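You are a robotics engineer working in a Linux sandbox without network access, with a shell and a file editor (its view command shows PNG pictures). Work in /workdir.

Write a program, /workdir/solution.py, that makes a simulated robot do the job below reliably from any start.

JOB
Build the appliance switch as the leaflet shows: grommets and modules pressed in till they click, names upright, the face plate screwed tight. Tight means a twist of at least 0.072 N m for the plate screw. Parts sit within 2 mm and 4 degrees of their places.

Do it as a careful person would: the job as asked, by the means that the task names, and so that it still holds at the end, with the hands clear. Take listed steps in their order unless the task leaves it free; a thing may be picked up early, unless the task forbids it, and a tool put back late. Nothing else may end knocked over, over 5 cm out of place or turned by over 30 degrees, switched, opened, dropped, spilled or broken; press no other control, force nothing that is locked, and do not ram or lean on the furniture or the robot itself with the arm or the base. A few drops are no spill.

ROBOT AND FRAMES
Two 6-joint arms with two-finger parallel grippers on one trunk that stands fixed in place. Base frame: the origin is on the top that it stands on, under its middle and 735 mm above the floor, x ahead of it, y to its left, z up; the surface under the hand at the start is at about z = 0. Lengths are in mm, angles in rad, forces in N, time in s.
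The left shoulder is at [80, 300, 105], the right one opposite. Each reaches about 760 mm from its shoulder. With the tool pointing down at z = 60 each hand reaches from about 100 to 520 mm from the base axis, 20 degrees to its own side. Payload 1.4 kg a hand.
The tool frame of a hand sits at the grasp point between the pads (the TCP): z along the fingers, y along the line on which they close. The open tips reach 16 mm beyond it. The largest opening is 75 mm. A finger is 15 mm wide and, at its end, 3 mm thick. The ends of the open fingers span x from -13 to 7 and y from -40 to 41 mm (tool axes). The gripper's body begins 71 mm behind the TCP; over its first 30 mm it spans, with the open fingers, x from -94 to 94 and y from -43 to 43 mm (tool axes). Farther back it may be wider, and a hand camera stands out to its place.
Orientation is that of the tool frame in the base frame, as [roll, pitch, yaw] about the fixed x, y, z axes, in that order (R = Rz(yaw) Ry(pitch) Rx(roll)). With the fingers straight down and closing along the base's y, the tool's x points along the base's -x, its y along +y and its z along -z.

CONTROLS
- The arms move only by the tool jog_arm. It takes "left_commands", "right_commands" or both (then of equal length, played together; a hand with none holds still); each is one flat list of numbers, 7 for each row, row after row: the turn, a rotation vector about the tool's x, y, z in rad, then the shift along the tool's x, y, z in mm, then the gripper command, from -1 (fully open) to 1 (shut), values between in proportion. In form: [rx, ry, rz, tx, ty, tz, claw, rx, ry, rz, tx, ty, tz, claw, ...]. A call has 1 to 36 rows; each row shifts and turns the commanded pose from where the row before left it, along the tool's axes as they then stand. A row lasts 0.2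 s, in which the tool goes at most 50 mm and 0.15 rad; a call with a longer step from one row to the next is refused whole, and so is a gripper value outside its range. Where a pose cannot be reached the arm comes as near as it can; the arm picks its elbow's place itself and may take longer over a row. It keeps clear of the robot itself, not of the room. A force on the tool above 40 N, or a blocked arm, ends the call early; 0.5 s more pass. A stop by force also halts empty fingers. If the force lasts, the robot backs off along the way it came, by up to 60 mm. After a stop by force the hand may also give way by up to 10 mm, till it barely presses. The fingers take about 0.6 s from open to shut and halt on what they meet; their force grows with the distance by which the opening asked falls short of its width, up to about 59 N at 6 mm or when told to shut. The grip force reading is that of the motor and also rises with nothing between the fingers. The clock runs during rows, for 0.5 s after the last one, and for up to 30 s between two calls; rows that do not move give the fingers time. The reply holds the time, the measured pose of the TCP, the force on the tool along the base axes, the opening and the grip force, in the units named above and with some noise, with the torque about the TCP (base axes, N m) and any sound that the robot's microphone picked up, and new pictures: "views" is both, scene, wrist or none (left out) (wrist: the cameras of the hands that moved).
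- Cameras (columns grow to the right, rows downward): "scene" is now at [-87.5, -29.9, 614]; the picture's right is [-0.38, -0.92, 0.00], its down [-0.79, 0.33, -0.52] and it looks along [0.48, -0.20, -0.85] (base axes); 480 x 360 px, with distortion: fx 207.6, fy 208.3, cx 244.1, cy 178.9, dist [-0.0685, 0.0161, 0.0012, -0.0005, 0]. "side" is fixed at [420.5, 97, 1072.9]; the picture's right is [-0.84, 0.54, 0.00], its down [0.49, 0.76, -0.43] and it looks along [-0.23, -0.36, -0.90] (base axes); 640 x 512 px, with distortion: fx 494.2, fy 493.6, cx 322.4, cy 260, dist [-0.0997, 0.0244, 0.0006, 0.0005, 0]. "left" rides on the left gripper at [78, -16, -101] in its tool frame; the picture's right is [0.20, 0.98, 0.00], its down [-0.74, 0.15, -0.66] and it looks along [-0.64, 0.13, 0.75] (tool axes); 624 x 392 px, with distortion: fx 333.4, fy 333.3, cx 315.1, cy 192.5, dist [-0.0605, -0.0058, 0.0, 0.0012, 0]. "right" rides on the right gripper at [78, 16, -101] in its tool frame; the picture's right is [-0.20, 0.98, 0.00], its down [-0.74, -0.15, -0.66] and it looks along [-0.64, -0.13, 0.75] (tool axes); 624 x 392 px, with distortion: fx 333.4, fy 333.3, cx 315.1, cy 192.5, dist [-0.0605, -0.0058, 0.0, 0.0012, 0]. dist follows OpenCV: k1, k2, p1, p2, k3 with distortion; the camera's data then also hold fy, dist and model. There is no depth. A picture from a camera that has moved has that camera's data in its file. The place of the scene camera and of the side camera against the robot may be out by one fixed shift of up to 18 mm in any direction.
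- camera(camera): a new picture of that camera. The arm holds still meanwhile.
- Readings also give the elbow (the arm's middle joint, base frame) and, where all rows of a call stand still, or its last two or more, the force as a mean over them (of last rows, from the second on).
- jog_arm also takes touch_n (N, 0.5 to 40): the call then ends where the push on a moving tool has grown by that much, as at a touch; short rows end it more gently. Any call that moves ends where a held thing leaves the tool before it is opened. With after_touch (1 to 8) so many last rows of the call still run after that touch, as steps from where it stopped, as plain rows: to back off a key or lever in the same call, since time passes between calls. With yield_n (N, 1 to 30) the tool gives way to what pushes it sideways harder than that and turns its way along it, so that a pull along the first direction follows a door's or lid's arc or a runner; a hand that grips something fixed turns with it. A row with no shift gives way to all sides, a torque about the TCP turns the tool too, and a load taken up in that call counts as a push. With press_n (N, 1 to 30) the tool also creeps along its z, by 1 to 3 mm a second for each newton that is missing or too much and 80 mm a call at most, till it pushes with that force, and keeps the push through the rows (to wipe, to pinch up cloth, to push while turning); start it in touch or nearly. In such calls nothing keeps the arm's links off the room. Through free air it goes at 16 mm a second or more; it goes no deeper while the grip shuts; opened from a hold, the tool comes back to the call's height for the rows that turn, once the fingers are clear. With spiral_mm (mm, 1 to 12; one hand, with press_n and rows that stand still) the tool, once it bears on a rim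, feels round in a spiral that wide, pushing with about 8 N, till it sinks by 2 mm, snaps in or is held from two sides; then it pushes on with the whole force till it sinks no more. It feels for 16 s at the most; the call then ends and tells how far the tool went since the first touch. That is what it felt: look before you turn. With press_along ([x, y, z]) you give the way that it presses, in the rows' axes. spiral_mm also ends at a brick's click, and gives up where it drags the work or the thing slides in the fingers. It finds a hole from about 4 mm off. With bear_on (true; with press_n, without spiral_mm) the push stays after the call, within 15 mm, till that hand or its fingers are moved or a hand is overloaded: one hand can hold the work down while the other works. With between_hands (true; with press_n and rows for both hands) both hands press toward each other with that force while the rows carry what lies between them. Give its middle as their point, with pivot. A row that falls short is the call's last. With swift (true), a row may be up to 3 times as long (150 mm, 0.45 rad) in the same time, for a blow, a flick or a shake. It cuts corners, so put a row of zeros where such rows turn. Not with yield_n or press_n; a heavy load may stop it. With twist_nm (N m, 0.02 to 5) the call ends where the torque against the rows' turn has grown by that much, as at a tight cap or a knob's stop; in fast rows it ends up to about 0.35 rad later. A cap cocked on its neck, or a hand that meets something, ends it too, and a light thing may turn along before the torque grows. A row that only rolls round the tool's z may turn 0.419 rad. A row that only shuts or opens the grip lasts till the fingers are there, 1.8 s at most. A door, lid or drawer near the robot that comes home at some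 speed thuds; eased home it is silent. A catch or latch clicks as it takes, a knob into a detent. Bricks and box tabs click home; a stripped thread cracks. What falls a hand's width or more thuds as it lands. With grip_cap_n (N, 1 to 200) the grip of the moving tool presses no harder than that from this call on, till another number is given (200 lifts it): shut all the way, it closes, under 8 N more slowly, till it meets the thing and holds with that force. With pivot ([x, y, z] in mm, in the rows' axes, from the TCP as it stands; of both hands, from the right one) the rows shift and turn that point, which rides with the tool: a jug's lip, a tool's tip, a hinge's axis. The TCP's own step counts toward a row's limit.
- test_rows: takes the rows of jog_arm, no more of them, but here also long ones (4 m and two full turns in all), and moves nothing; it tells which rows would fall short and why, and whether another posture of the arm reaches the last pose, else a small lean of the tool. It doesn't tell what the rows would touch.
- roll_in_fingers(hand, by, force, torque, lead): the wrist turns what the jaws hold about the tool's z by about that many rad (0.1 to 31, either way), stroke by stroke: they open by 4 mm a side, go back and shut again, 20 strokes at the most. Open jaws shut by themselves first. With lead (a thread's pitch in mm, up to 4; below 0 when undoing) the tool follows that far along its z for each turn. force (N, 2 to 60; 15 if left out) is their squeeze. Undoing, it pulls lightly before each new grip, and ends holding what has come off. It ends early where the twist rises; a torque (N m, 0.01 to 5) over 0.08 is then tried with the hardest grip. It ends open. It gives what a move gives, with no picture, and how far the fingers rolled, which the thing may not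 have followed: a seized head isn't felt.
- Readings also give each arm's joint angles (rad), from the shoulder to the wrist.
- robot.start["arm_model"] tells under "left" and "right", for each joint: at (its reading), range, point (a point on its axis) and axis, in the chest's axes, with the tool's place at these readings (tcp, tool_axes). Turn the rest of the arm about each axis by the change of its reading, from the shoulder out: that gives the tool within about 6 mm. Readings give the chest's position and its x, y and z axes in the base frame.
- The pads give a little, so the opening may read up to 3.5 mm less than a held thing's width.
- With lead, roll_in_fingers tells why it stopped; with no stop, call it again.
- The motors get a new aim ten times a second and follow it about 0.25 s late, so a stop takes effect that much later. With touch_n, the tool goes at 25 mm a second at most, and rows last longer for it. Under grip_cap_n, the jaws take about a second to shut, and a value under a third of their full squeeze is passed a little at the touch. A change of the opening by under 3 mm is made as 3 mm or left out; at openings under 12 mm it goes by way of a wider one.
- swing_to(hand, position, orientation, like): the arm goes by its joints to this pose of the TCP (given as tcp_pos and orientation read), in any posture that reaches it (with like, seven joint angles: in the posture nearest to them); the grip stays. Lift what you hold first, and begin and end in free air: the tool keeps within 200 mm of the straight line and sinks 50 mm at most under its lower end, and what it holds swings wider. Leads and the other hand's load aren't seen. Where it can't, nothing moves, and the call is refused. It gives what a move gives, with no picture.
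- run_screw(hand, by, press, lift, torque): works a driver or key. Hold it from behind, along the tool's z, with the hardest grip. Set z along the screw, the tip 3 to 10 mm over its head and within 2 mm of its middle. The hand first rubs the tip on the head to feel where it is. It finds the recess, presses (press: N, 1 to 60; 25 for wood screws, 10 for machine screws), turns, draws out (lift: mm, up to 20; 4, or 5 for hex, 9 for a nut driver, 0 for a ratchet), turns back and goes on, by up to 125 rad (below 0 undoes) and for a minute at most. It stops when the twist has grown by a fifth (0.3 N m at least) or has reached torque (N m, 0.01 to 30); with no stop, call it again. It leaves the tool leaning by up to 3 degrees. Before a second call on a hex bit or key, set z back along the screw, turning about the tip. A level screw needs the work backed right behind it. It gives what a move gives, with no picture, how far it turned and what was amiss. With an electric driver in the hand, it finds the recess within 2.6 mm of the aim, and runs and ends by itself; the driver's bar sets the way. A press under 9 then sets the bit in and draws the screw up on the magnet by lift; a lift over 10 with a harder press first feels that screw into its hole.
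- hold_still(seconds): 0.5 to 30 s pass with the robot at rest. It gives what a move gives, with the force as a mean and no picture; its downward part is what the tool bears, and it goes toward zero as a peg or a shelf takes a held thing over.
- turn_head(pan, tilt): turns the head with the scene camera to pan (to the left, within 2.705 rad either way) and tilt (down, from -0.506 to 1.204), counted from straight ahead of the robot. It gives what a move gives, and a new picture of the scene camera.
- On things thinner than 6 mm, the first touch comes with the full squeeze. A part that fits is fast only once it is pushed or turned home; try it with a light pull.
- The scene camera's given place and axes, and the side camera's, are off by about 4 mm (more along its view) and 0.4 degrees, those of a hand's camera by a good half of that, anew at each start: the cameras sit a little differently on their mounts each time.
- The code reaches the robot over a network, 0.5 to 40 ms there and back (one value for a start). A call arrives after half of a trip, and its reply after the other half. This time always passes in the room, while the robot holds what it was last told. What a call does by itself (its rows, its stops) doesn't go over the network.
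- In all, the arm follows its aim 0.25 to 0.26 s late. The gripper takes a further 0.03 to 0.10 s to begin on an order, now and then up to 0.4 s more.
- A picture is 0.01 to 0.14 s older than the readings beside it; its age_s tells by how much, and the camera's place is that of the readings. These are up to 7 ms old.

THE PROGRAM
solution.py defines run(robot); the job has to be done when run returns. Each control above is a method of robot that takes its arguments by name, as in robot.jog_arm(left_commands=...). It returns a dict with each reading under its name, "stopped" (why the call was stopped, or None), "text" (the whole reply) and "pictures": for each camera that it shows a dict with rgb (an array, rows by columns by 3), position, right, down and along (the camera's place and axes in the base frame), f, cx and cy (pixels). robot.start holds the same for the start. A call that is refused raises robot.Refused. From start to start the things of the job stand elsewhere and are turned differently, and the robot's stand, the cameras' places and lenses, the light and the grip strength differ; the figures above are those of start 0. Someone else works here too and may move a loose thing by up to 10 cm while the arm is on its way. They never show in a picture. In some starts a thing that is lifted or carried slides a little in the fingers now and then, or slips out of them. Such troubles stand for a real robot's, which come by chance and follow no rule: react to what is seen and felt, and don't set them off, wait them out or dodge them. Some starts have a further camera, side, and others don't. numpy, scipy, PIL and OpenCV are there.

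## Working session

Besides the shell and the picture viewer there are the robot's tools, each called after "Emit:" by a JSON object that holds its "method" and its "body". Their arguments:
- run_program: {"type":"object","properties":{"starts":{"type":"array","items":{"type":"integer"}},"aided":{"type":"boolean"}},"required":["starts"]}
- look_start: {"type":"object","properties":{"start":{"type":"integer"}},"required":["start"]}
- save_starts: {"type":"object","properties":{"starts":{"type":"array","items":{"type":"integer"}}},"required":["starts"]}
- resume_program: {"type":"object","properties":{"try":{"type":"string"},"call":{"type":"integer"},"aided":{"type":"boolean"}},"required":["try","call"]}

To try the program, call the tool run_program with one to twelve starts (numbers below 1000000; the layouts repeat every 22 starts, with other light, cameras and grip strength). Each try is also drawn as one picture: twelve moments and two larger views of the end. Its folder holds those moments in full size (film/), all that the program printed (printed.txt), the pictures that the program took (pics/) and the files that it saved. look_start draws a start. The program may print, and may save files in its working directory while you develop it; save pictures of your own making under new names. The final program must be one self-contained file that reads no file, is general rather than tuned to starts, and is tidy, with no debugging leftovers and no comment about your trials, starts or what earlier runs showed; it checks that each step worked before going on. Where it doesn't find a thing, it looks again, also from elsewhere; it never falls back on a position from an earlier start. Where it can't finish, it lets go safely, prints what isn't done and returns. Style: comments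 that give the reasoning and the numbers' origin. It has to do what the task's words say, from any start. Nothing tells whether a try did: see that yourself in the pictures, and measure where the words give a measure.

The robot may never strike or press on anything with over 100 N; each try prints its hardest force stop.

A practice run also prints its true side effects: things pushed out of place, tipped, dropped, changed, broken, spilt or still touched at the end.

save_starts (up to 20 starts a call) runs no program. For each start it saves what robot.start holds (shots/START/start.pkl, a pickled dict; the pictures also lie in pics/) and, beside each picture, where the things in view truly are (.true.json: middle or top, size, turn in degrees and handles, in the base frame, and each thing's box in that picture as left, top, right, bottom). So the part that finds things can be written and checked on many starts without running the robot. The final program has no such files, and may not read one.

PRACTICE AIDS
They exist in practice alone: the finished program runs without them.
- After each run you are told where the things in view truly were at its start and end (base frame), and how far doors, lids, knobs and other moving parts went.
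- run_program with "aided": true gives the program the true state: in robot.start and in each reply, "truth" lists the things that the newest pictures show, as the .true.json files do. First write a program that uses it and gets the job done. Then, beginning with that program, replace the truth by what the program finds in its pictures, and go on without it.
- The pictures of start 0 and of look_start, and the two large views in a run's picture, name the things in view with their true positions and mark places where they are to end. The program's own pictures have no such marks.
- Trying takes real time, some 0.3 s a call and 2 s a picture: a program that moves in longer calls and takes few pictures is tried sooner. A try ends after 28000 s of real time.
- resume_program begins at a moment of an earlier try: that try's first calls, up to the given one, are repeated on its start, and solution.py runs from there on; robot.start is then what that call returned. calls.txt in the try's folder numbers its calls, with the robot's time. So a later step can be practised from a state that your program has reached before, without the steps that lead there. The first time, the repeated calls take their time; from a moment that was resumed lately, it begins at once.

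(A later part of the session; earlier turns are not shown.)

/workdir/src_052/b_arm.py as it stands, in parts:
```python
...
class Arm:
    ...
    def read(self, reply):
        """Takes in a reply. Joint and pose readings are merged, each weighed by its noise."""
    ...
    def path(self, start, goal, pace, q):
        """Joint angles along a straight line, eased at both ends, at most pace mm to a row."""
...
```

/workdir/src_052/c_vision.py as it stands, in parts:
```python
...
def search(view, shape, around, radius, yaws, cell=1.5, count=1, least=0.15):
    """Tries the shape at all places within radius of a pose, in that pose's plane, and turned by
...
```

View /workdir/runs/052_start135/film.png

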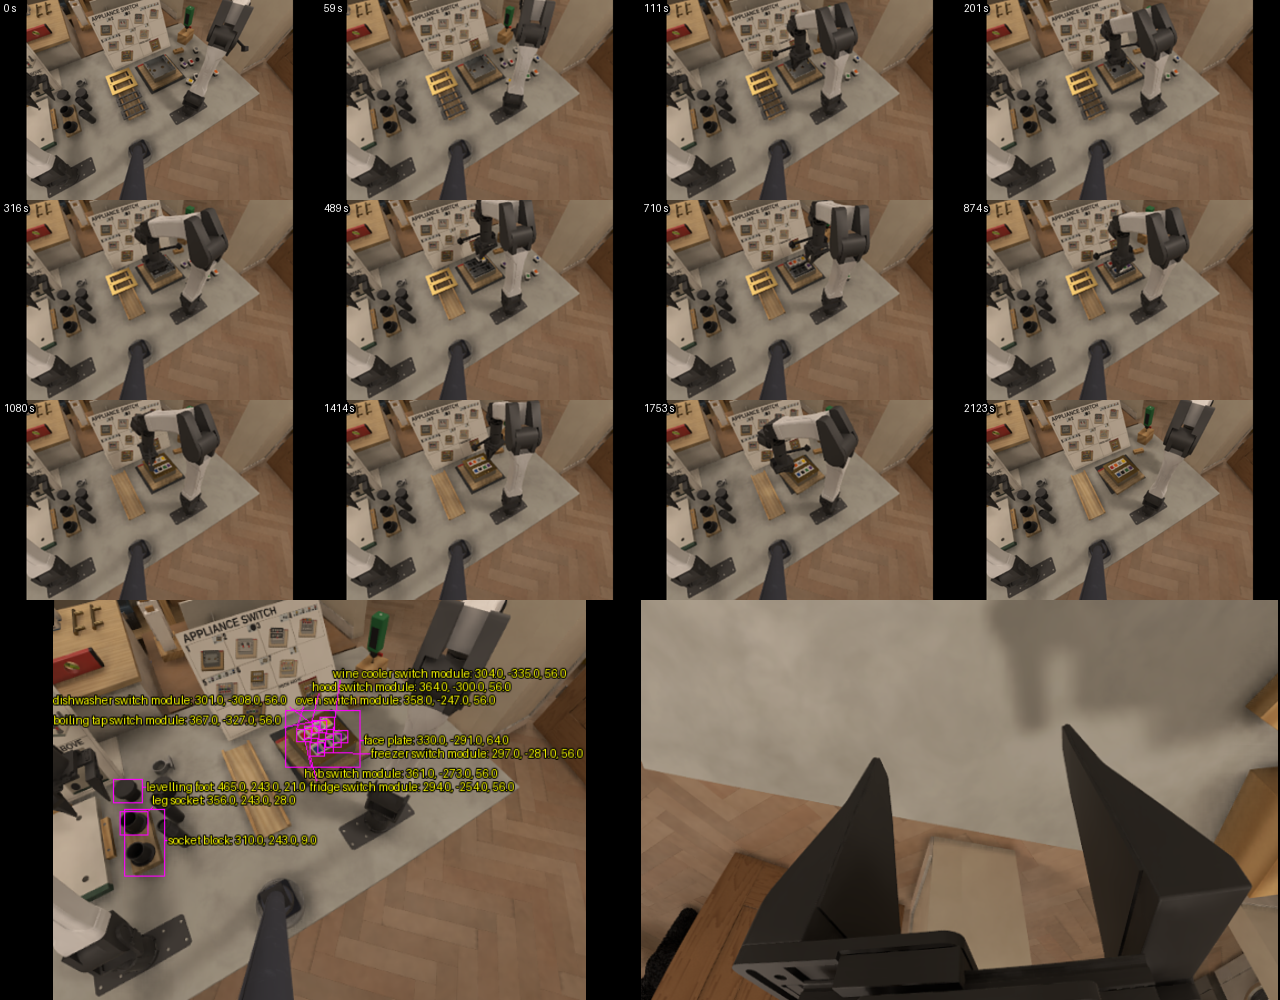

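```bash
cd /workdir; python3 - <<'E'
import cv2,glob,numpy as np,os
fs=sorted(glob.glob('/workdir/runs/052_start135/pics/*_right.png'),key=lambda f:int(os.path.basename(f).split('_')[0]))
print([os.path.basename(f) for f in fs[-8:]])
ims=[cv2.resize(cv2.imread(f),None,fx=1.25,fy=1.25,interpolation=cv2.INTER_CUBIC) for f in fs[-6:]]
cv2.imwrite('v/a.png',np.vstack([np.hstack(ims[i:i+2]) for i in (0,2,4)]))
E
cat runs/052_start135/printed.txt; cat t69.py
```

```text
['796_right.png', '803_right.png', '867_right.png', '924_right.png', '959_right.png', '965_right.png', '968_right.png', '1036_right.png']
left screw: stopped in row 2 (right hand): the force on the tool passed its limit at 130 N (the readings are from after the stop); the commanded pose is now the measured one
left screw: the box was not where it had been
The switch is built.
import pickle,sys,numpy as np
np.set_printoptions(suppress=True,precision=1,linewidth=220)
P=pickle.load(open(sys.argv[1]+'/log.pkl','rb')); L=P['log']; M={m[0]:m for m in P['moves']}
for i in range(int(sys.argv[2])-1,int(sys.argv[3])):
    n,k,r=L[i]
    if 'right_tcp_pos' not in r: print(i+1,n); continue
    t=r.get('truth') or []; t=t['things'] if isinstance(t,dict) else t
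    ex={a:b for a,b in r.items() if not any(a.startswith(x) for x in('left','right_','chest','head','time','truth','stopped'))}
    m=M.get(i+1)
    print(i+1,r['time'],n[:5],list(k.values())[:1] if n=='jog_arm' else '',m[6] if m else '',r['right_tcp_pos'],'F',r['right_ft_force'],'o',r['right_opening'],'q5 %.2f'%r['right_joint angles'][6],'lag',((m[3]-m[4])*1e3).round().astype(int) if m else '',[(x['centre'],x['tilt']) for x in t if x['name']=='plate screw'][:2],str(r['stopped'] or '')[:90],str(ex)[:200] if ex else '')
```

View /workdir/v/a.png

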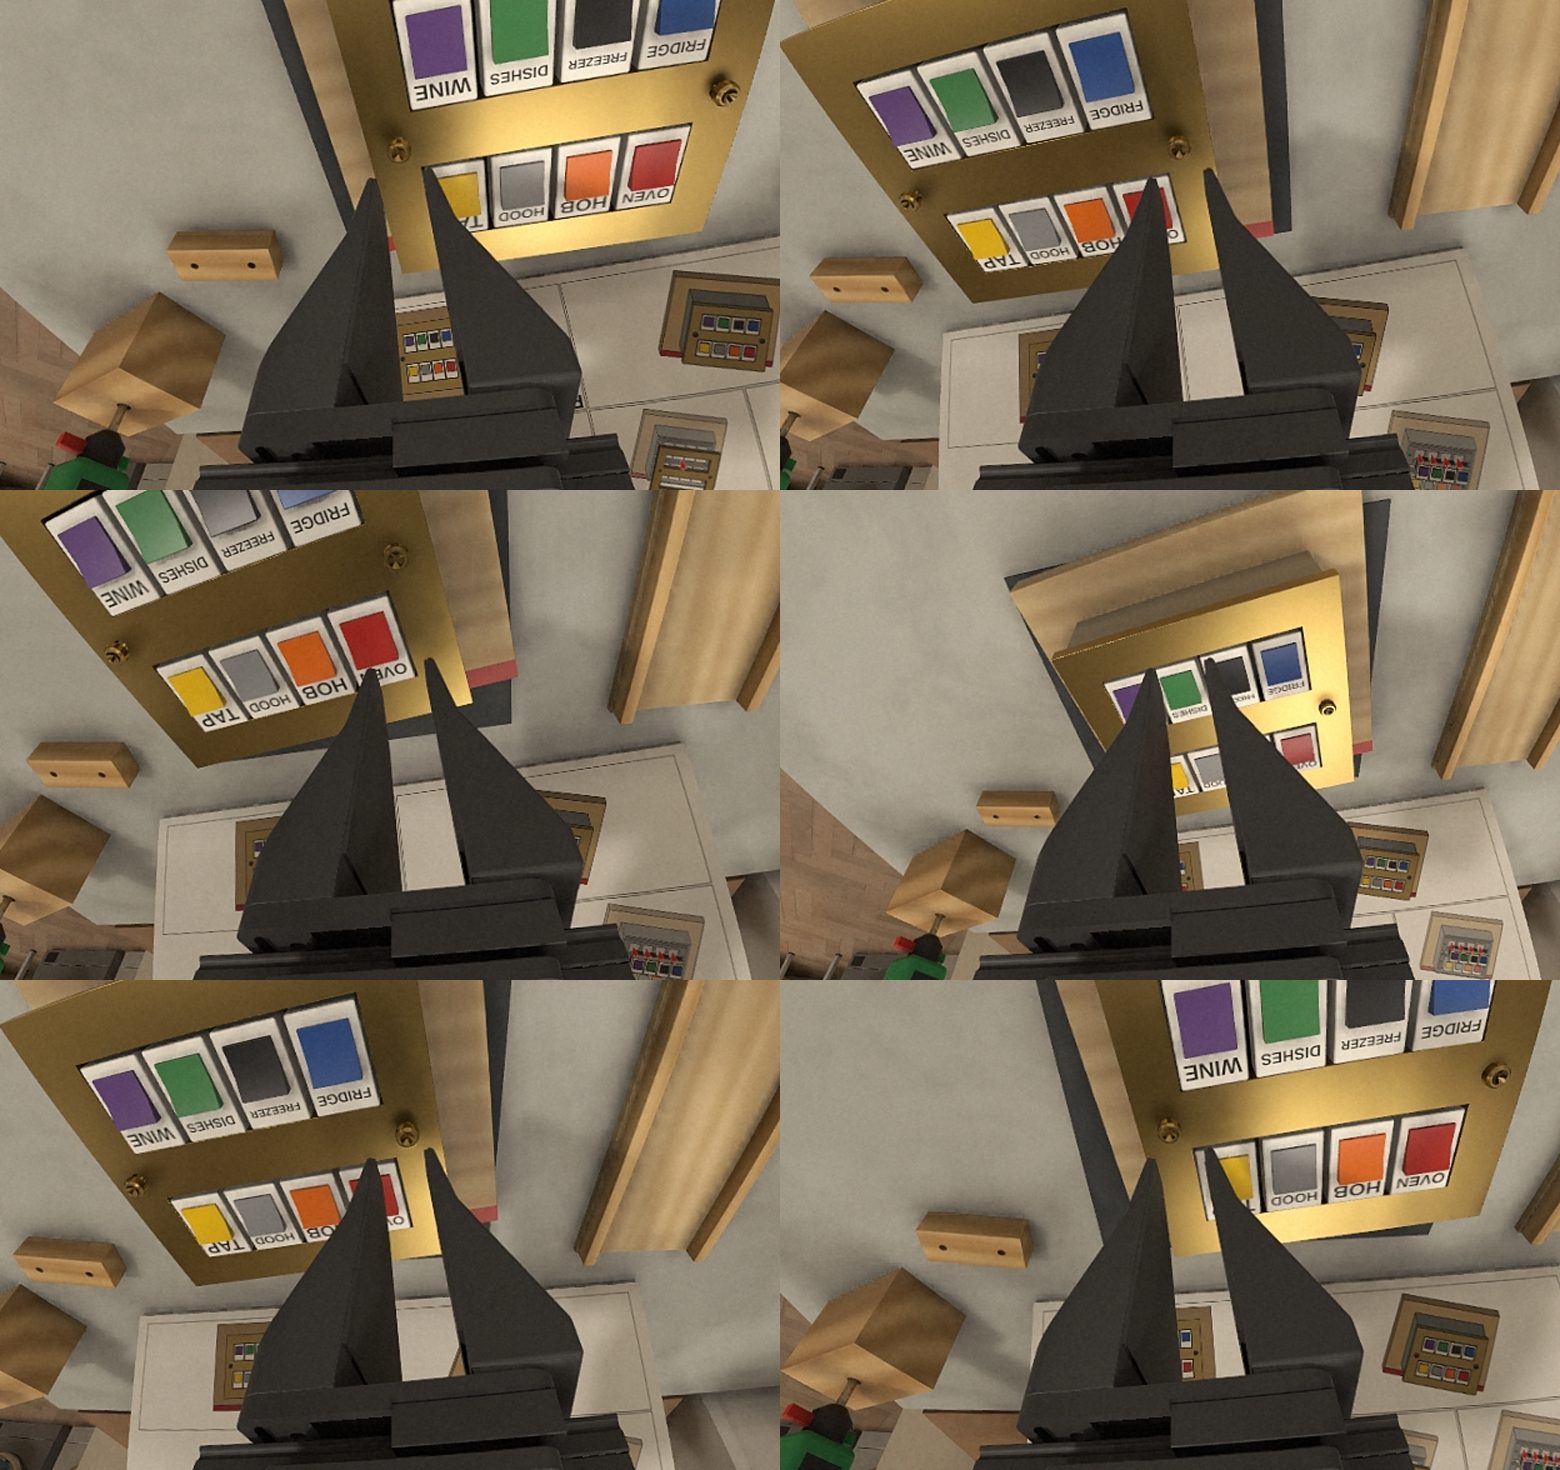

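```bash
cd /workdir
cat > t97.py <<'E'
import pickle,glob,sys,re,numpy as np,os
np.set_printoptions(suppress=True,precision=1,linewidth=220)
for d in sorted(sum((glob.glob(g) for g in sys.argv[1:]),[])):
    if not os.path.exists(d+'/log.pkl'): continue
    P=pickle.load(open(d+'/log.pkl','rb')); L=P['log']; M={m[0]:m for m in P['moves']}
    m=re.search(r'\[(\d+) v-?\d+ \d+s\] == (start|tighten) ',open(d+'/notes.txt').read())
    if not m: continue
    last=None; ev=[]; strokes=0; tot=0
    for i in range(int(m[1]),len(L)):
        n,k,r=L[i]
        strokes+='twist_nm' in k
        t=r.get('truth') or []; t=t['things'] if isinstance(t,dict) else t
        p=[x for x in t if x['name']=='face plate']
        if not p or 'right_tcp_pos' not in r: continue
        c=np.r_[p[0]['centre'],p[0]['yaw']]
        if last is not None:
            dd=c-last
            if abs(dd[:3]).max()>2.1 or 'force' in str(r['stopped']):
                ev.append(f"   {i+1} {n[:4]} rows {M[i+1][6] if i+1 in M else ''} {'stroke' if 'twist_nm' in k else ''} o{r['right_opening']} d{dd} z{r['right_tcp_pos'][2]} {str(r['stopped'] or '')[:80]}")
        last=c
    print(d[5:],'strokes',strokes, 'truth' if last is not None else 'no truth'); [print(e) for e in ev]
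E
python3 t97.py 'runs/03[6-9]*' 'runs/04*'
```

```text
036_start72 strokes 31 truth
037_start84 strokes 15 truth
   778 jog_ rows 35 stroke o0.0 d[-4.  1.  0. -1.] z111.9 
037_start85 strokes 31 truth
   865 jog_ rows 2  o21.7 d[-23.  -1.   0.  10.] z93.1 
037_start86 strokes 32 truth
037_start87 strokes 35 truth
   843 jog_ rows 35 stroke o7.3 d[-1.  4.  0.  0.] z86.6 stopped in row 25 (right hand): the force on the tool passed its limit at 59 N (
   865 jog_ rows 1  o22.0 d[ 0.  2.  0. -1.] z97.6 stopped in row 1 (right hand): the force on the tool passed its limit at 107 N (
   877 jog_ rows 2  o22.0 d[1. 3. 0. 0.] z96.3 
037_start88 strokes 34 truth
   812 jog_ rows 35 stroke o7.8 d[0. 5. 0. 0.] z85.2 
037_start89 strokes 31 truth
037_start90 strokes 30 truth
   647 jog_ rows 35 stroke o7.7 d[ 0.  4.  0. -1.] z87.1 
037_start91 strokes 37 truth
   773 swin rows   o21.6 d[-1. -3.  0.  0.] z96.3 
037_start92 strokes 31 truth
   584 swin rows   o22.7 d[-4.  0.  0. -2.] z92.2 stopped (right hand): the force on the tool passed its limit at 59 N (the readin
037_start93 strokes 31 truth
037_start94 strokes 34 truth
   838 jog_ rows 35 stroke o7.6 d[ 3.  6.  0. -1.] z85.4 stopped in row 29 (right hand): the torque grew by the amount asked; the command
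037_start95 strokes 33 truth
   644 swin rows   o19.6 d[-10.  -2.   0.   3.] z100.2 stopped (right hand): the force on the tool passed its limit at 150 N (the readi
   771 jog_ rows 35 stroke o7.6 d[4. 2. 0. 2.] z83.4 
   825 jog_ rows 3  o22.4 d[ 0. -4.  0.  0.] z83.5 
038_start94 strokes 74 truth
039_start100 strokes 33 truth
039_start101 strokes 34 truth
039_start102 strokes 32 truth
039_start103 strokes 32 truth
039_start104 strokes 33 truth
039_start105 strokes 33 truth
039_start106 strokes 32 truth
039_start107 strokes 32 truth
039_start96 strokes 33 truth
039_start97 strokes 32 truth
   925 jog_ rows 33 stroke o7.2 d[-4.  0.  0. -1.] z84.8 
039_start98 strokes 33 truth
039_start99 strokes 35 truth
045_start108 strokes 72 truth
   1062 jog_ rows 1  o0.0 d[0. 0. 0. 0.] z89.0 stopped in row 1 (right hand): the force on the tool passed its limit at 41 N (t
045_start110 strokes 68 truth
   1381 jog_ rows 33 stroke o0.0 d[0. 0. 0. 0.] z91.0 stopped in row 4 (right hand): the force on the tool passed its limit at 40 N (t
045_start111 strokes 64 truth
   1169 jog_ rows 1  o0.0 d[0. 0. 0. 0.] z88.1 stopped in row 1 (right hand): the force on the tool passed its limit at 40 N (t
045_start114 strokes 71 truth
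   1116 jog_ rows 33 stroke o0.0 d[0. 0. 0. 0.] z93.0 stopped in row 4 (right hand): the force on the tool passed its limit at 40 N (t
045_start115 strokes 74 truth
045_start117 strokes 74 truth
045_start120 strokes 70 truth
045_start121 strokes 72 truth
   1222 jog_ rows 20  o0.0 d[0. 0. 0. 0.] z89.2 stopped in row 3 (right hand): the force on the tool passed its limit at 40 N (t
   1429 jog_ rows 1  o0.0 d[0. 0. 0. 0.] z88.1 stopped in row 1 (right hand): the force on the tool passed its limit at 40 N (t
045_start122 strokes 70 truth
   1446 jog_ rows 20  o0.0 d[0. 0. 0. 0.] z90.5 stopped in row 4 (right hand): the force on the tool passed its limit at 40 N (t
   1591 jog_ rows 20  o0.0 d[0. 0. 0. 0.] z91.3 stopped in row 3 (right hand): the force on the tool passed its limit at 40 N (t
046_start101 strokes 33 truth
046_start108 strokes 34 truth
046_start110 strokes 18 truth
046_start114 strokes 32 truth
046_start124 strokes 33 truth
046_start125 strokes 32 truth
   757 jog_ rows 33 stroke o7.4 d[0. 4. 0. 0.] z86.9 
046_start126 strokes 33 truth
046_start127 strokes 33 truth
   1385 jog_ rows 33 stroke o7.4 d[ 2. -3.  0.  1.] z87.4 
046_start96 strokes 33 truth
```

```bash
cd /workdir; for a in "037_start85 856 867" "037_start87 858 867" "037_start92 578 586" "037_start95 637 646" "037_start91 767 775"; do set -- $a; echo "== $1"; python3 t69.py runs/$1 $2 $3 | cut -c1-250; done
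```

```text
== 037_start85
856 1505.7 jog_a [] 3 [355.3, -232.4, 87.6] F [0.2, -0.2, 2.5] o 21.7 q5 -1.20 lag [-3 13  5 -5 -6  6] [([355.0, -235.0, 64.0], 0), ([355.0, -355.0, 67.0], 0)]  {"right joints allow a turn about the tool's z of": [3.491, -0.698]}
857 1506.7 jog_a [] 2 [354.8, -232.6, 86.4] F [-0.3, 0.5, 1.5] o 21.7 q5 -1.20 lag [-2 12  1 -2 -6  6] [([355.0, -235.0, 64.0], 0), ([355.0, -355.0, 67.0], 0)]  {"right joints allow a turn about the tool's z of": [3.491, -0.698]}
858 1507.6 jog_a [] 1 [355.0, -232.6, 85.9] F [-1.9, 1.5, 0.8] o 7.7 q5 -1.20 lag [-2 11  1 -1 -6  6] [([355.0, -235.0, 64.0], 0), ([355.0, -355.0, 67.0], 0)]  {"right joints allow a turn about the tool's z of": [3.491, -0.698]}
859 1521.1 jog_a [0.08] 35 [355.8, -235.9, 84.7] F [6.5, -0.1, 0.2] o 7.7 q5 1.31 lag [ -4 -12   9  -8 -16  13] [([355.0, -235.0, 63.0], 0), ([355.0, -355.0, 67.0], 0)]  {"right joints allow a turn about the tool's z of": [0.698, -3.491]}
860 1522.9 jog_a [] 1 [355.6, -235.6, 84.3] F [-0.5, 0.5, -1.1] o 21.7 q5 1.31 lag [ -7 -12   9  -8 -18  14] [([355.0, -235.0, 63.0], 0), ([355.0, -355.0, 67.0], 0)]  {"right joints allow a turn about the tool's z of": [0.698, -3.491]}
861 1523.6 swing   [355.5, -235.6, 84.3] F [-1.5, 0.0, -0.9] o 21.7 q5 1.31 lag  [([355.0, -235.0, 63.0], 0), ([355.0, -355.0, 67.0], 0)]  
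862 1531.3 jog_a []  [356.2, -233.5, 94.5] F [4.0, 1.4, 1.5] o 21.7 q5 -1.32 lag  [([355.0, -235.0, 63.0], 0), ([355.0, -355.0, 67.0], 0)]  {"right joints allow a turn about the tool's z of": [3.491, -0.698]}
863 1533.9 jog_a [] 46 [355.1, -232.2, 89.7] F [2.9, 2.2, 1.8] o 21.7 q5 -1.20 lag [ -2  10  10 -11  -3   1] [([355.0, -235.0, 63.0], 0), ([355.0, -355.0, 67.0], 0)]  {"right joints allow a turn about the tool's z of": [3.491, -0.698]}
864 1535.1 jog_a [] 3 [353.9, -232.4, 85.2] F [-4.5, -1.8, -1.6] o 21.7 q5 -1.20 lag [-4 12  2 -6 -5  1] [([355.0, -235.0, 63.0], 0), ([355.0, -355.0, 67.0], 0)]  {"right joints allow a turn about the tool's z of": [3.491, -0.698]}
865 1536.0 jog_a [] 2 [352.1, -233.5, 93.1] F [-1.1, 0.4, 1.8] o 21.7 q5 -1.19 lag [ -3   7   5 -20  -7  -3] [([324.0, -235.0, 63.0], 0), ([341.0, -355.0, 67.0], 0)]  {"right joints allow a turn about the tool's z of": [3.491, -0.698]}
866 1537.3 jog_a [] 4 [354.6, -233.3, 86.3] F [-4.0, -1.3, 1.1] o 21.6 q5 -1.20 lag [ 0 15  1 -4 -5  0] [([324.0, -235.0, 63.0], 0), ([341.0, -355.0, 67.0], 0)]  {"right joints allow a turn about the tool's z of": [3.491, -0.698]}
867 1538.2 jog_a [] 1 [361.0, -232.0, 86.7] F [-2.8, -1.4, 1.0] o 0.0 q5 -1.20 lag [ -1  15   2  22 -14   3] [([324.0, -235.0, 63.0], 0), ([341.0, -355.0, 67.0], 0)]  {"right joints allow a turn about the tool's z of": [3.491, -0.698]}
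== 037_start87
858 1561.9 jog_a [] 3 [351.4, -229.7, 83.1] F [-1.5, -0.2, 2.1] o 22.2 q5 -1.16 lag [-2 13 -2  0 -4 -3] [([354.0, -231.0, 64.0], 0), ([354.0, -351.0, 67.0], 0)]  {"right joints allow a turn about the tool's z of": [3.316, -0.873], 'stops so far': '1,
859 1563.0 jog_a [] 3 [351.3, -230.1, 82.7] F [-3.8, -1.6, 1.4] o 22.2 q5 -1.16 lag [  6  12   9  -8 -14   0] [([354.0, -231.0, 64.0], 0), ([354.0, -351.0, 67.0], 0)]  {"right joints allow a turn about the tool's z of": [3.491, -0.873], 'stops so far
860 1563.9 jog_a [] 2 [351.8, -230.7, 83.2] F [-1.4, 0.0, -0.1] o 22.2 q5 -1.16 lag [ 3  1 -2  0 -5  0] [([354.0, -231.0, 64.0], 0), ([354.0, -351.0, 67.0], 0)]  {"right joints allow a turn about the tool's z of": [3.491, -0.873], 'stops so far': '1,
861 1564.6 swing   [351.8, -230.7, 83.4] F [0.8, 0.1, 1.0] o 22.2 q5 -1.16 lag  [([354.0, -231.0, 64.0], 0), ([354.0, -351.0, 67.0], 0)]  {'stops so far': '1, the hardest at 59 N'}
862 1567.6 jog_a [] 12 [352.4, -228.9, 86.1] F [0.8, 0.8, 1.2] o 22.2 q5 -1.16 lag [ -4   8  11 -12  -8   8] [([354.0, -231.0, 64.0], 0), ([354.0, -351.0, 67.0], 0)]  {"right joints allow a turn about the tool's z of": [3.316, -0.873], 'stops so far'
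863 1568.5 jog_a [] 2 [352.2, -228.8, 83.0] F [-3.4, 0.2, 2.6] o 22.2 q5 -1.16 lag [-3  9  7 -7 -7  7] [([354.0, -231.0, 64.0], 0), ([354.0, -351.0, 67.0], 0)]  {"right joints allow a turn about the tool's z of": [3.316, -0.873], 'stops so far': '1, 
864 1569.4 jog_a [] 2 [352.4, -228.9, 83.5] F [1.8, 0.9, 0.5] o 22.2 q5 -1.16 lag [ -3 -16   9  -9  -7   7] [([354.0, -231.0, 64.0], 0), ([354.0, -351.0, 67.0], 0)]  {"right joints allow a turn about the tool's z of": [3.491, -0.873], 'stops so far':
865 1570.0 jog_a [] 1 [361.8, -218.0, 97.6] F [0.6, -0.4, 2.4] o 22.0 q5 -1.17 lag [0 0 0 0 0 0] [([354.0, -229.0, 64.0], 0), ([353.0, -349.0, 67.0], 0)] stopped in row 1 (right hand): the force on the tool passed its limit at 107 N (the readin {"rig
866 1571.2 jog_a [] 3 [357.7, -220.2, 106.7] F [-3.5, -1.2, -2.5] o 0.0 q5 -1.17 lag [  0 -14 -16  -5  -2   0] [([354.0, -229.0, 64.0], 0), ([353.0, -349.0, 67.0], 0)]  {"right joints allow a turn about the tool's z of": [3.491, -0.873], 'stops so fa
867 1571.9 jog_a [] 1 [357.8, -220.2, 106.7] F [-3.4, 0.3, -2.3] o 0.0 q5 -1.17 lag [  0 -14 -16  -5  -2   0] [([354.0, -229.0, 64.0], 0), ([353.0, -349.0, 67.0], 0)]  {"right joints allow a turn about the tool's z of": [3.491, -0.873], 'stops so far
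== 037_start92
578 864.5 jog_a [] 18 [353.5, -229.7, 97.7] F [1.3, -0.3, -0.3] o 22.7 q5 -1.18 lag [  2 -12   6  -7  -6  -6] [([355.0, -235.0, 67.0], 0), ([355.0, -355.0, 67.0], 0)]  {"right joints allow a turn about the tool's z of": [3.491, -0.873]}
579 867.3 jog_a [] 11 [354.8, -230.2, 98.2] F [2.0, 0.4, -0.1] o 22.7 q5 -1.18 lag [-1 -3 -3  3  1  2] [([355.0, -235.0, 67.0], 0), ([355.0, -355.0, 67.0], 0)]  {"right joints allow a turn about the tool's z of": [3.491, -0.873]}
580 868.6 jog_a [] 4 [354.5, -230.9, 90.4] F [-1.7, -1.6, 0.4] o 22.7 q5 -1.18 lag [ 1 13 -4  4  0  2] [([355.0, -235.0, 67.0], 0), ([355.0, -355.0, 67.0], 0)]  {"right joints allow a turn about the tool's z of": [3.491, -0.873]}
581 869.7 jog_a [] 3 [353.3, -230.7, 86.3] F [-5.4, -2.0, -2.2] o 22.7 q5 -1.18 lag [-1 12 -6  2  1  2] [([355.0, -235.0, 67.0], 0), ([355.0, -355.0, 67.0], 0)]  {"right joints allow a turn about the tool's z of": [3.491, -0.873]}
582 870.9 jog_a [] 3 [353.8, -230.1, 86.1] F [2.3, 0.6, 4.1] o 22.7 q5 -1.18 lag [  0  13   9  -2 -12   2] [([355.0, -235.0, 67.0], 0), ([355.0, -355.0, 67.0], 0)]  {"right joints allow a turn about the tool's z of": [3.491, -0.873]}
583 871.8 jog_a [] 2 [353.8, -230.3, 86.5] F [-0.1, 0.0, -0.2] o 22.7 q5 -1.18 lag [-2  0 -1  0 -3  2] [([355.0, -235.0, 67.0], 0), ([355.0, -355.0, 67.0], 0)]  {"right joints allow a turn about the tool's z of": [3.491, -0.873]}
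584 872.5 swing   [355.0, -230.5, 92.2] F [-0.8, 0.6, 1.7] o 22.7 q5 -1.18 lag  [([353.0, -235.0, 67.0], 0), ([350.0, -355.0, 67.0], 0)] stopped (right hand): the force on the tool passed its limit at 59 N (the readings are fro {'stops so far': '1, t
585 875.5 jog_a [] 12 [353.2, -231.9, 92.6] F [-0.4, 0.7, 1.4] o 22.7 q5 -1.18 lag [  0  14   7 -12  -1   5] [([353.0, -235.0, 67.0], 0), ([350.0, -355.0, 67.0], 0)]  {"right joints allow a turn about the tool's z of": [3.491, -0.873], 'stops so far'
586 876.4 jog_a [] 2 [353.1, -232.6, 89.1] F [-3.5, -0.4, 1.3] o 22.7 q5 -1.18 lag [ 1 14  3 -8 -3  6] [([353.0, -235.0, 67.0], 0), ([350.0, -355.0, 67.0], 0)]  {"right joints allow a turn about the tool's z of": [3.491, -0.873], 'stops so far': '1, 
== 037_start95
637 1012.9 jog_a [] 11 [355.5, -236.5, 95.0] F [-0.9, -0.3, -1.3] o 22.8 q5 -1.22 lag [ 0 -4 -2 -3  0  0] [([355.0, -235.0, 67.0], 0), ([355.0, -355.0, 67.0], 0)]  {"right joints allow a turn about the tool's z of": [3.491, -0.698]}
638 1015.7 jog_a [] 11 [355.9, -235.3, 96.9] F [-1.6, -0.9, -0.7] o 22.8 q5 -1.22 lag [-4  0 -2 -3  0  0] [([355.0, -235.0, 67.0], 0), ([355.0, -355.0, 67.0], 0)]  {"right joints allow a turn about the tool's z of": [3.491, -0.698]}
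639 1017.2 jog_a [] 5 [356.0, -235.7, 87.9] F [-4.9, -2.5, -0.6] o 22.8 q5 -1.22 lag [-3 11 -1 -3 -1  0] [([355.0, -235.0, 67.0], 0), ([355.0, -355.0, 67.0], 0)]  {"right joints allow a turn about the tool's z of": [3.491, -0.698]}
640 1018.2 jog_a [] 2 [356.1, -235.9, 87.4] F [-1.9, -0.8, 1.0] o 22.8 q5 -1.22 lag [-1 13 -1 -1 -1  0] [([355.0, -235.0, 67.0], 0), ([355.0, -355.0, 67.0], 0)]  {"right joints allow a turn about the tool's z of": [3.491, -0.698]}
641 1019.4 jog_a [] 3 [355.9, -236.7, 83.8] F [-4.5, -1.9, 1.5] o 22.8 q5 -1.22 lag [ 0 13  0 -3 -2  0] [([355.0, -235.0, 67.0], 0), ([355.0, -355.0, 67.0], 0)]  {"right joints allow a turn about the tool's z of": [3.491, -0.698]}
642 1020.6 jog_a [] 3 [355.8, -235.6, 83.7] F [1.9, 1.2, 4.5] o 22.8 q5 -1.21 lag [ -2  17   8  -7 -12  -2] [([355.0, -235.0, 67.0], 0), ([355.0, -355.0, 67.0], 0)]  {"right joints allow a turn about the tool's z of": [3.491, -0.698]}
643 1021.5 jog_a [] 2 [355.5, -235.4, 84.0] F [-4.5, -1.9, -1.0] o 22.8 q5 -1.21 lag [-3  2 -1 -5 -3  1] [([355.0, -235.0, 67.0], 0), ([355.0, -355.0, 67.0], 0)]  {"right joints allow a turn about the tool's z of": [3.491, -0.698]}
644 1022.6 swing   [345.0, -238.1, 100.2] F [-3.2, -1.0, 0.6] o 19.6 q5 -1.20 lag  [([343.0, -236.0, 67.0], 0), ([349.0, -356.0, 67.0], 0)] stopped (right hand): the force on the tool passed its limit at 150 N (the readings are fr {'stops so far': '1
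645 1025.5 jog_a [] 12 [345.8, -238.7, 97.7] F [-0.4, 0.0, 1.8] o 22.6 q5 -1.21 lag [ -8  30  20 -69  -5  -5] [([343.0, -236.0, 67.0], 0), ([349.0, -356.0, 67.0], 0)]  {"right joints allow a turn about the tool's z of": [3.491, -0.698], 'stops so far
646 1027.1 jog_a [] 5 [345.3, -239.2, 89.9] F [2.3, 0.8, 2.5] o 22.6 q5 -1.21 lag [ -6  33  14 -64  -3  -5] [([343.0, -236.0, 67.0], 0), ([349.0, -356.0, 67.0], 0)]  {"right joints allow a turn about the tool's z of": [3.491, -0.698], 'stops so far':
== 037_start91
767 1454.0 jog_a [] 2 [354.2, -230.3, 90.0] F [-0.4, -0.4, 1.5] o 21.6 q5 -1.16 lag [-2 18  1 -1 -1  4] [([355.0, -234.0, 63.0], 0), ([355.0, -355.0, 67.0], 0)]  {"right joints allow a turn about the tool's z of": [3.316, -0.873]}
768 1454.9 jog_a [] 2 [353.7, -230.1, 89.3] F [-3.0, -1.1, 0.7] o 21.6 q5 -1.15 lag [-3 12  1 -3 -1  3] [([355.0, -234.0, 63.0], 0), ([355.0, -355.0, 67.0], 0)]  {"right joints allow a turn about the tool's z of": [3.316, -0.873]}
769 1455.8 jog_a [] 2 [353.6, -229.8, 88.2] F [-1.5, -0.2, 0.9] o 21.6 q5 -1.15 lag [-3 12  0 -2 -1  3] [([355.0, -234.0, 63.0], 0), ([355.0, -355.0, 67.0], 0)]  {"right joints allow a turn about the tool's z of": [3.316, -0.873]}
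770 1457.2 jog_a [] 1 [353.5, -230.0, 87.1] F [-2.6, -1.6, 0.4] o 8.0 q5 -1.15 lag [-4  8  1 -3 -1  3] [([355.0, -234.0, 63.0], 0), ([355.0, -355.0, 67.0], 0)]  {"right joints allow a turn about the tool's z of": [3.316, -0.873]}
771 1470.7 jog_a [0.08] 35 [358.2, -235.0, 86.1] F [3.8, 1.9, 1.3] o 8.0 q5 1.34 lag [ -4 -12  10 -11  -4  18] [([355.0, -234.0, 62.0], 0), ([355.0, -355.0, 67.0], 0)]  {"right joints allow a turn about the tool's z of": [0.524, -3.665]}
772 1471.6 jog_a [] 1 [357.9, -234.7, 86.1] F [2.8, 1.5, 1.6] o 21.6 q5 1.34 lag [ -5 -12  10 -13  -4  13] [([355.0, -234.0, 62.0], 0), ([355.0, -355.0, 67.0], 0)]  {"right joints allow a turn about the tool's z of": [0.524, -3.665]}
773 1472.4 swing   [361.7, -237.2, 96.3] F [-0.9, -0.3, 3.0] o 21.6 q5 1.34 lag  [([355.0, -236.0, 62.0], 0), ([355.0, -356.0, 67.0], 0)]  
774 1480.1 jog_a []  [354.7, -229.5, 96.2] F [4.5, 0.8, 0.9] o 21.6 q5 -1.27 lag  [([355.0, -236.0, 62.0], 0), ([355.0, -356.0, 67.0], 0)]  {"right joints allow a turn about the tool's z of": [3.491, -0.698]}
775 1482.6 jog_a [] 46 [354.5, -229.7, 90.5] F [-1.1, 0.2, 3.0] o 21.6 q5 -1.16 lag [-1 13  7 -8  3  8] [([355.0, -236.0, 62.0], 0), ([355.0, -356.0, 67.0], 0)]  {"right joints allow a turn about the tool's z of": [3.316, -0.873]}
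```

```bash
cd /workdir; cat > t98.py <<'E'
import sys
for d in sys.argv[1:]:
    C=[l.split() for l in open(f'runs/{d}/calls.txt') if l[0].isdigit()]
    C=[(int(c[0]),float(c[1]),c[3]) for c in C]
    D=[(n,t-C[i-1][1] if i else t,k) for i,(n,t,k) in enumerate(C)]
    first=next(i for i,(n,dt,k) in enumerate(D) if i>450 and dt>9.5 and k=='jog_arm' and D[i-1][2]=='jog_arm' and D[i-1][1]<1.6 and D[i+2][2]=='swing_to')
    out=''
    for n,dt,k in D[first-8:]:
        out+= f'\n {n} CAM ' if k=='camera' else ' | ' if k=='swing_to' else f'{dt:.1f} '
    print(d,out)
E
python3 t98.py 052_start128 052_start132 052_start134 052_start136 052_start138
```

```text
052_start128 0.9  | 1.8 
 672 CAM  | 6.2 0.9 0.9 12.8 0.9  | 7.9 1.9 0.9 1.0 0.9 0.9 9.2 1.2  | 7.8 1.9 1.2 0.9 12.7 1.0  | 7.8 1.9 1.1 0.9 12.4 1.2  | 7.8 1.9 0.9 1.0 0.9 13.1 1.0  | 7.8 1.9 0.9 0.9 12.4 1.2 1.1 1.0  | 3.9 
 721 CAM  | 6.1 0.9 1.0 0.9 0.9 0.9 1.0 13.9 0.9  | 7.7 2.0 0.9 0.9 12.8 1.2  | 7.8 1.9 1.1 1.0 0.9 11.5 1.0  | 7.8 1.9 1.1 0.9 1.0 0.9 0.9 0.9 14.0 0.9  | 7.8 1.9 1.1 1.0 0.9 0.9 1.0  | 2.9 0.9 1.0 13.1 0.9  | 7.7 2.0 1.1 0.9 0.9 1.0 0.9 0.9 12.4 0.9 1.1 0.9  | 3.9 
 787 CAM  | 6.2 0.9 0.9 12.3 1.0  | 7.8 1.9 0.9 0.9 1.0 0.9 0.9 0.9 12.4 0.9  | 7.7 1.9 1.0 0.9 0.9 0.9 9.2 0.9  | 7.7 1.9 1.3 0.9 12.7 1.0  | 7.8 1.9 1.1 0.9 1.0 13.9 0.9  | 7.7 1.9 1.2 0.9 0.9 12.0 1.2  | 7.8 1.9 1.1 1.0 0.9 13.1 1.0  | 7.8 1.9 1.1 1.0 12.7 0.9  | 7.8 1.9 1.2 0.9 0.9 12.8 1.2  | 7.8 1.9 1.1 1.0 0.9 0.9 0.9 1.0 4.8 1.0  | 4.3 1.1 1.0 0.9 0.9 0.9 11.4 1.0  | 7.7 1.5 1.0 0.9 0.9 0.9 4.6 0.9 1.1 1.0  | 1.7 
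 893 CAM  | 6.1 1.2 0.9 13.5 1.0  | 7.8 1.9 0.9 0.9 10.8 0.9  | 7.8 1.9 1.0 0.9 0.9 0.9 14.0 1.2  | 7.8 1.9 1.0 0.9 0.9 0.9 13.2 0.9  | 7.8 1.9 0.9 1.2 0.9 0.9 12.8 1.2  | 7.8 1.9 0.9 0.9 1.2 0.9 0.9 0.9 12.4 0.9  | 7.8 1.9 1.1 1.0 0.9 11.9 1.3  | 7.8 1.9 1.1 0.9 14.8 0.9  | 7.7 1.9 1.2 0.9 0.9 0.9 1.0 0.9 7.9 0.9  | 7.7 1.1 1.0 0.9 0.9 0.9 4.7 1.4  | 4.1 1.1 1.0 0.9 4.5 1.0 1.1 0.9  |  | 4.1 
052_start132  | 1.8 
 664 CAM  | 6.2 1.1 0.9 1.0 12.8 0.9  | 7.7 2.0 0.9 1.0 0.9 1.0 0.9 12.4 1.2  | 7.7 2.0 1.1 1.4 12.8 1.2  | 7.7 2.0 0.9 1.0 11.1 1.3  | 7.8 2.0 1.1 1.0 0.9 0.9 12.0 1.0  | 7.8 1.9 1.2 0.9 12.4 0.9 1.2 0.9  | 3.9 
 716 CAM  | 6.1 1.0 0.9 0.9 1.0 12.8 0.9  | 7.7 2.0 0.9 1.0 0.9 1.0 11.5 1.0  | 7.8 1.9 1.0 0.9 12.8 0.9  | 7.8 2.1 1.0 0.9 11.6 1.2  | 7.9 2.0 0.9 1.0 12.7 1.0  | 7.8 2.0 1.1 1.0 1.0 10.0 0.9 1.1 1.0  | 4.0 
 767 CAM  | 6.2 1.0 0.9 1.0 7.9 0.9  | 7.8 1.9 1.2 0.9 1.0 11.1 1.0  | 7.8 1.9 1.0 0.9 1.0 0.9 12.8 0.9  | 7.8 1.9 1.0 0.9 0.9 1.0 0.9  | 2.9 1.2 0.9 1.0 0.9 10.8 0.9  | 7.7 2.0 0.9 1.0 0.9 12.4 0.9  | 7.8 1.9 0.9 1.0 0.9 1.0 0.9 1.0 13.2 0.9  | 7.7 2.0 1.0 0.9 1.0 13.0 1.2 1.2 0.9  | 3.9 
 839 CAM  | 6.2 0.9 1.0 0.9 12.4 0.9  | 7.8 1.9 1.0 0.9 12.8 1.1  | 7.7 2.0 1.1 1.0 0.9 1.2 1.0  | 3.0 1.1 1.0 0.9 1.3 1.2  | 2.9 1.2 0.9 4.6 1.2 1.2 0.9  | 1.7 
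 879 CAM  | 6.1 1.2 0.9 0.9 1.0 0.9 12.8 0.9  | 7.8 1.9 1.0 0.9 12.0 0.9  | 7.8 1.9 1.1 1.0 0.9 1.0 1.1 12.0 0.9  | 7.8 1.9 0.9 1.1 0.9 12.0 0.9  | 7.8 1.9 0.9 1.0 0.9 1.0 13.5 1.2  | 7.8 1.9 1.0 0.9 1.0 13.1 1.0  | 7.8 2.0 1.1 0.9 13.2 1.0  | 7.8 1.9 1.0 0.9 0.9 14.0 1.0  | 7.8 1.9 1.2 1.0 1.0 0.9 9.1 1.0  | 7.4 1.1 1.0 0.9 1.7 1.3  | 3.2 1.1 1.0 4.5 1.0 1.1 1.0  |  | 4.1 
052_start134 1.9 
 680 CAM  | 6.2 0.9 0.9 0.9 0.9 11.6 0.9  | 7.8 1.9 1.1 0.9 1.0 0.9 0.9 0.9 12.0 0.9  | 7.7 2.0 0.9 0.9 0.9 12.8 1.2  | 7.8 1.9 0.9 0.9 0.9 11.6 1.2  | 7.8 1.9 0.9 0.9 0.9 10.8 1.2  | 7.8 1.9 1.1 0.9 0.9 10.8 1.2 1.1 0.9  | 3.9 
 736 CAM  | 6.2 0.9 0.9 0.9 10.8 1.2  | 7.8 1.9 1.1 0.9 0.9 0.9 0.9 1.0 11.9 0.9  | 7.7 1.9 1.1 1.0 0.9 0.9 13.1 1.0  | 7.7 1.9 1.2 0.9 0.9 14.4 0.9  | 7.7 2.0 0.9 0.9 0.9 9.6 0.9  | 7.8 1.9 1.1 0.9 0.9 1.0 0.9  | 2.9 1.2 0.9 12.3 0.9 1.2 0.9  | 3.9 
 798 CAM  | 6.2 1.1 0.9 13.1 1.0  | 7.7 1.9 1.0 0.9 0.9 0.9 0.9 0.9 12.8 0.9  | 7.8 1.9 0.9 1.0 0.9 11.1 0.9  | 7.8 1.9 1.1 0.9 12.0 1.2  | 7.8 1.9 1.1 0.9 0.9 1.0 0.9 0.9 11.9 1.0  | 7.7 2.0 1.1 0.9 0.9 12.7 1.0  | 7.7 2.0 0.9 0.9 0.9 12.7 1.0  | 7.7 2.0 1.1 0.9 13.1 1.3  | 7.7 1.9 1.2 0.9 0.9 12.3 0.9  | 7.8 1.7 1.1 0.9 2.0 0.9  | 2.9 1.1 0.9 0.9 4.6 1.2 1.1 0.9  | 1.8 
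 891 CAM  | 6.1 0.9 0.9 0.9 1.0 11.5 0.9  | 7.7 1.9 0.9 1.0 0.9 9.9 0.9  | 7.7 1.9 1.1 0.9 1.0 13.5 0.9  | 7.7 1.9 1.1 1.0 0.9 0.9 0.9 13.1 1.0  | 7.7 1.9 1.0 0.9 0.9 9.5 1.0  | 7.7 2.0 1.1 0.9 13.1 0.9  | 7.7 1.9 1.0 0.9 0.9 12.3 1.0  | 7.7 1.9 1.0 0.9 0.9 0.9 0.9 0.9 13.2 0.9  | 7.8 1.9 0.9 0.9 1.0 9.0 0.9  | 7.8 1.3 1.2 1.0 0.9 3.4 0.9  | 3.5 1.1 1.0 0.9 4.5 0.9 1.2 0.9  |  | 4.1 
052_start136  | 2.0 
 656 CAM  | 6.1 0.9 1.1 0.9 12.7 0.9  | 7.7 2.0 1.1 0.9 12.3 1.5  | 7.8 1.9 1.1 0.9 12.8 1.2  | 7.7 1.9 1.1 0.9 0.9 13.1 1.0  | 7.7 2.0 1.1 1.0 1.0 1.0 0.9 0.9 13.2 1.2  | 7.8 1.9 1.1 1.0 0.9 0.9 0.9 1.0 13.1 0.9 1.2 0.9  | 4.0 
 712 CAM  | 6.1 1.2 0.9 0.9 12.3 1.0  | 7.8 1.9 0.9 1.1 1.0 0.9 12.3 0.9  | 7.7 1.9 1.2 0.9 0.9 0.9 13.6 1.2  | 7.8 1.9 0.9 1.0 0.9 0.9 11.5 1.0  | 7.7 2.0 1.1 0.9 0.9 11.2 0.9  | 7.8 1.9 1.1 1.4 11.9 1.2 1.1 1.0  | 3.9 
 766 CAM  | 6.2 1.1 0.9 1.0 14.0 0.9  | 7.8 1.9 1.2 0.9 0.9 0.9 0.9 12.8 0.9  | 7.8 1.9 1.0 0.9 0.9 12.4 0.9  | 7.8 1.9 1.1 0.9 1.0 0.9 0.9 0.9 12.8 1.1  | 7.8 1.9 0.9 0.9 1.0 0.9 0.9 13.2 1.1  | 7.8 1.9 0.9 0.9 12.1 1.2  | 7.8 1.9 1.0 0.9 12.3 1.1 1.2 0.9  | 4.0 
 831 CAM 4.2 0.7  | 2.3 
 836 CAM  | 1.9 
 839 CAM  | 6.1 0.9 0.9 12.8 0.9  | 7.8 1.9 1.2 0.9 13.5 0.9  | 7.7 1.9 1.2 0.9 1.5 1.2  | 3.0 0.9 0.9 1.5 1.2  | 3.0 1.1 0.9 4.6 0.9 1.1 0.9  | 1.9 
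 876 CAM  | 6.2 1.1 0.9 1.0 12.7 0.9  | 7.8 1.9 1.2 0.9 10.7 0.9  | 7.7 1.9 1.0 12.7 0.9  | 7.7 1.9 1.1 1.0 0.9 11.1 1.0  | 7.8 1.9 0.9 0.9 12.4 0.9  | 7.8 1.9 0.9 0.9 1.0 11.9 0.9  | 7.7 1.9 1.2 0.9 0.9 0.9 13.6 1.4  | 7.8 1.9 1.1 1.0 13.5 0.9  | 7.7 1.9 0.9 1.0 0.9 0.9 0.9 1.0 9.5 0.9  | 7.8 0.7 1.1 0.9 1.0 3.6 1.2  | 3.6 1.1 0.9 0.9 1.0 1.1 4.5 0.9 1.2 0.9  |  | 4.2 
052_start138  | 1.7 
 612 CAM  | 6.2 0.9 0.9 1.0 12.8 0.9  | 7.7 2.0 0.9 1.0 0.9 1.0 0.9 12.4 1.8  | 7.8 1.9 1.2 0.9 1.0 0.9 1.0 0.9 12.9 0.9  | 7.8 1.9 0.9 1.0 12.4 0.9  | 7.7 2.0 1.1 1.0 0.9 1.0 0.9  | 2.9 1.0 0.9 1.0 12.3 1.4  | 7.8 2.0 0.9 1.0 13.9 1.4 1.2 0.9  | 3.9 
 674 CAM  | 6.1 1.0 0.9 1.0 0.9 12.0 0.9  | 7.8 1.9 1.2 0.9 1.0 12.7 1.0  | 7.8 2.0 0.9 1.0 0.9 1.0 11.9 2.1  | 7.7 2.0 0.9 1.0 0.9 1.0 0.9 1.0 12.7 1.0  | 7.8 1.9 1.0 0.9 1.0 0.9 12.4 1.8  | 7.8 1.9 1.2 0.9 10.4 2.0 1.1 1.0  | 4.0 
 731 CAM  | 6.2 1.1 1.0 12.7 1.3  | 7.7 2.0 0.9 1.0 12.7 1.7  | 7.7 2.0 0.9 1.0 0.9 12.4 1.0  | 7.8 1.9 1.1 0.9 1.4 0.9 1.0  | 3.0 0.9 0.9 1.0 0.9 12.8 1.0  | 7.8 1.9 1.2 0.9 12.0 1.0  | 7.8 1.9 1.2 0.9 12.8 0.9  | 7.8 1.9 1.2 0.9 11.2 0.9  | 7.8 1.9 0.9 1.0 0.9 12.0 2.2  | 7.8 1.9 0.9 1.0 1.1 1.0 0.9 1.0 9.6 0.9 1.2 0.9  | 2.1 
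 813 CAM  | 6.2 0.9 0.9 1.0 11.6 1.3  | 7.7 2.0 0.9 1.0 1.3 1.0  | 3.0 0.9 1.0 0.9 1.4 1.0  | 3.0 1.1 1.0 0.9 1.0 4.5 1.0 1.1 1.1  | 1.8 
 847 CAM  | 6.1 1.0 0.9 1.2 0.9 1.0 0.9 13.4 0.9  | 7.7 2.0 0.9 1.0 0.9 1.0 0.9 1.0 12.7 1.7  | 7.7 2.0 0.9 1.0 11.9 1.7  | 7.7 2.0 0.9 1.0 0.9 1.0 9.9 1.8  | 7.7 2.0 1.1 1.0 0.9 8.4 0.9  | 7.7 2.0 1.1 1.0 0.9 11.6 1.8  | 7.8 1.9 1.2 0.9 9.2 0.9  | 7.8 1.9 1.1 1.0 0.9 1.0 11.9 1.3  | 7.7 2.0 1.1 1.0 10.2 0.9  | 7.7 1.2 0.9 1.0 0.9 1.5 1.2  | 2.9 1.2 0.9 4.6 0.9 1.2 0.9  |  | 4.2 
```

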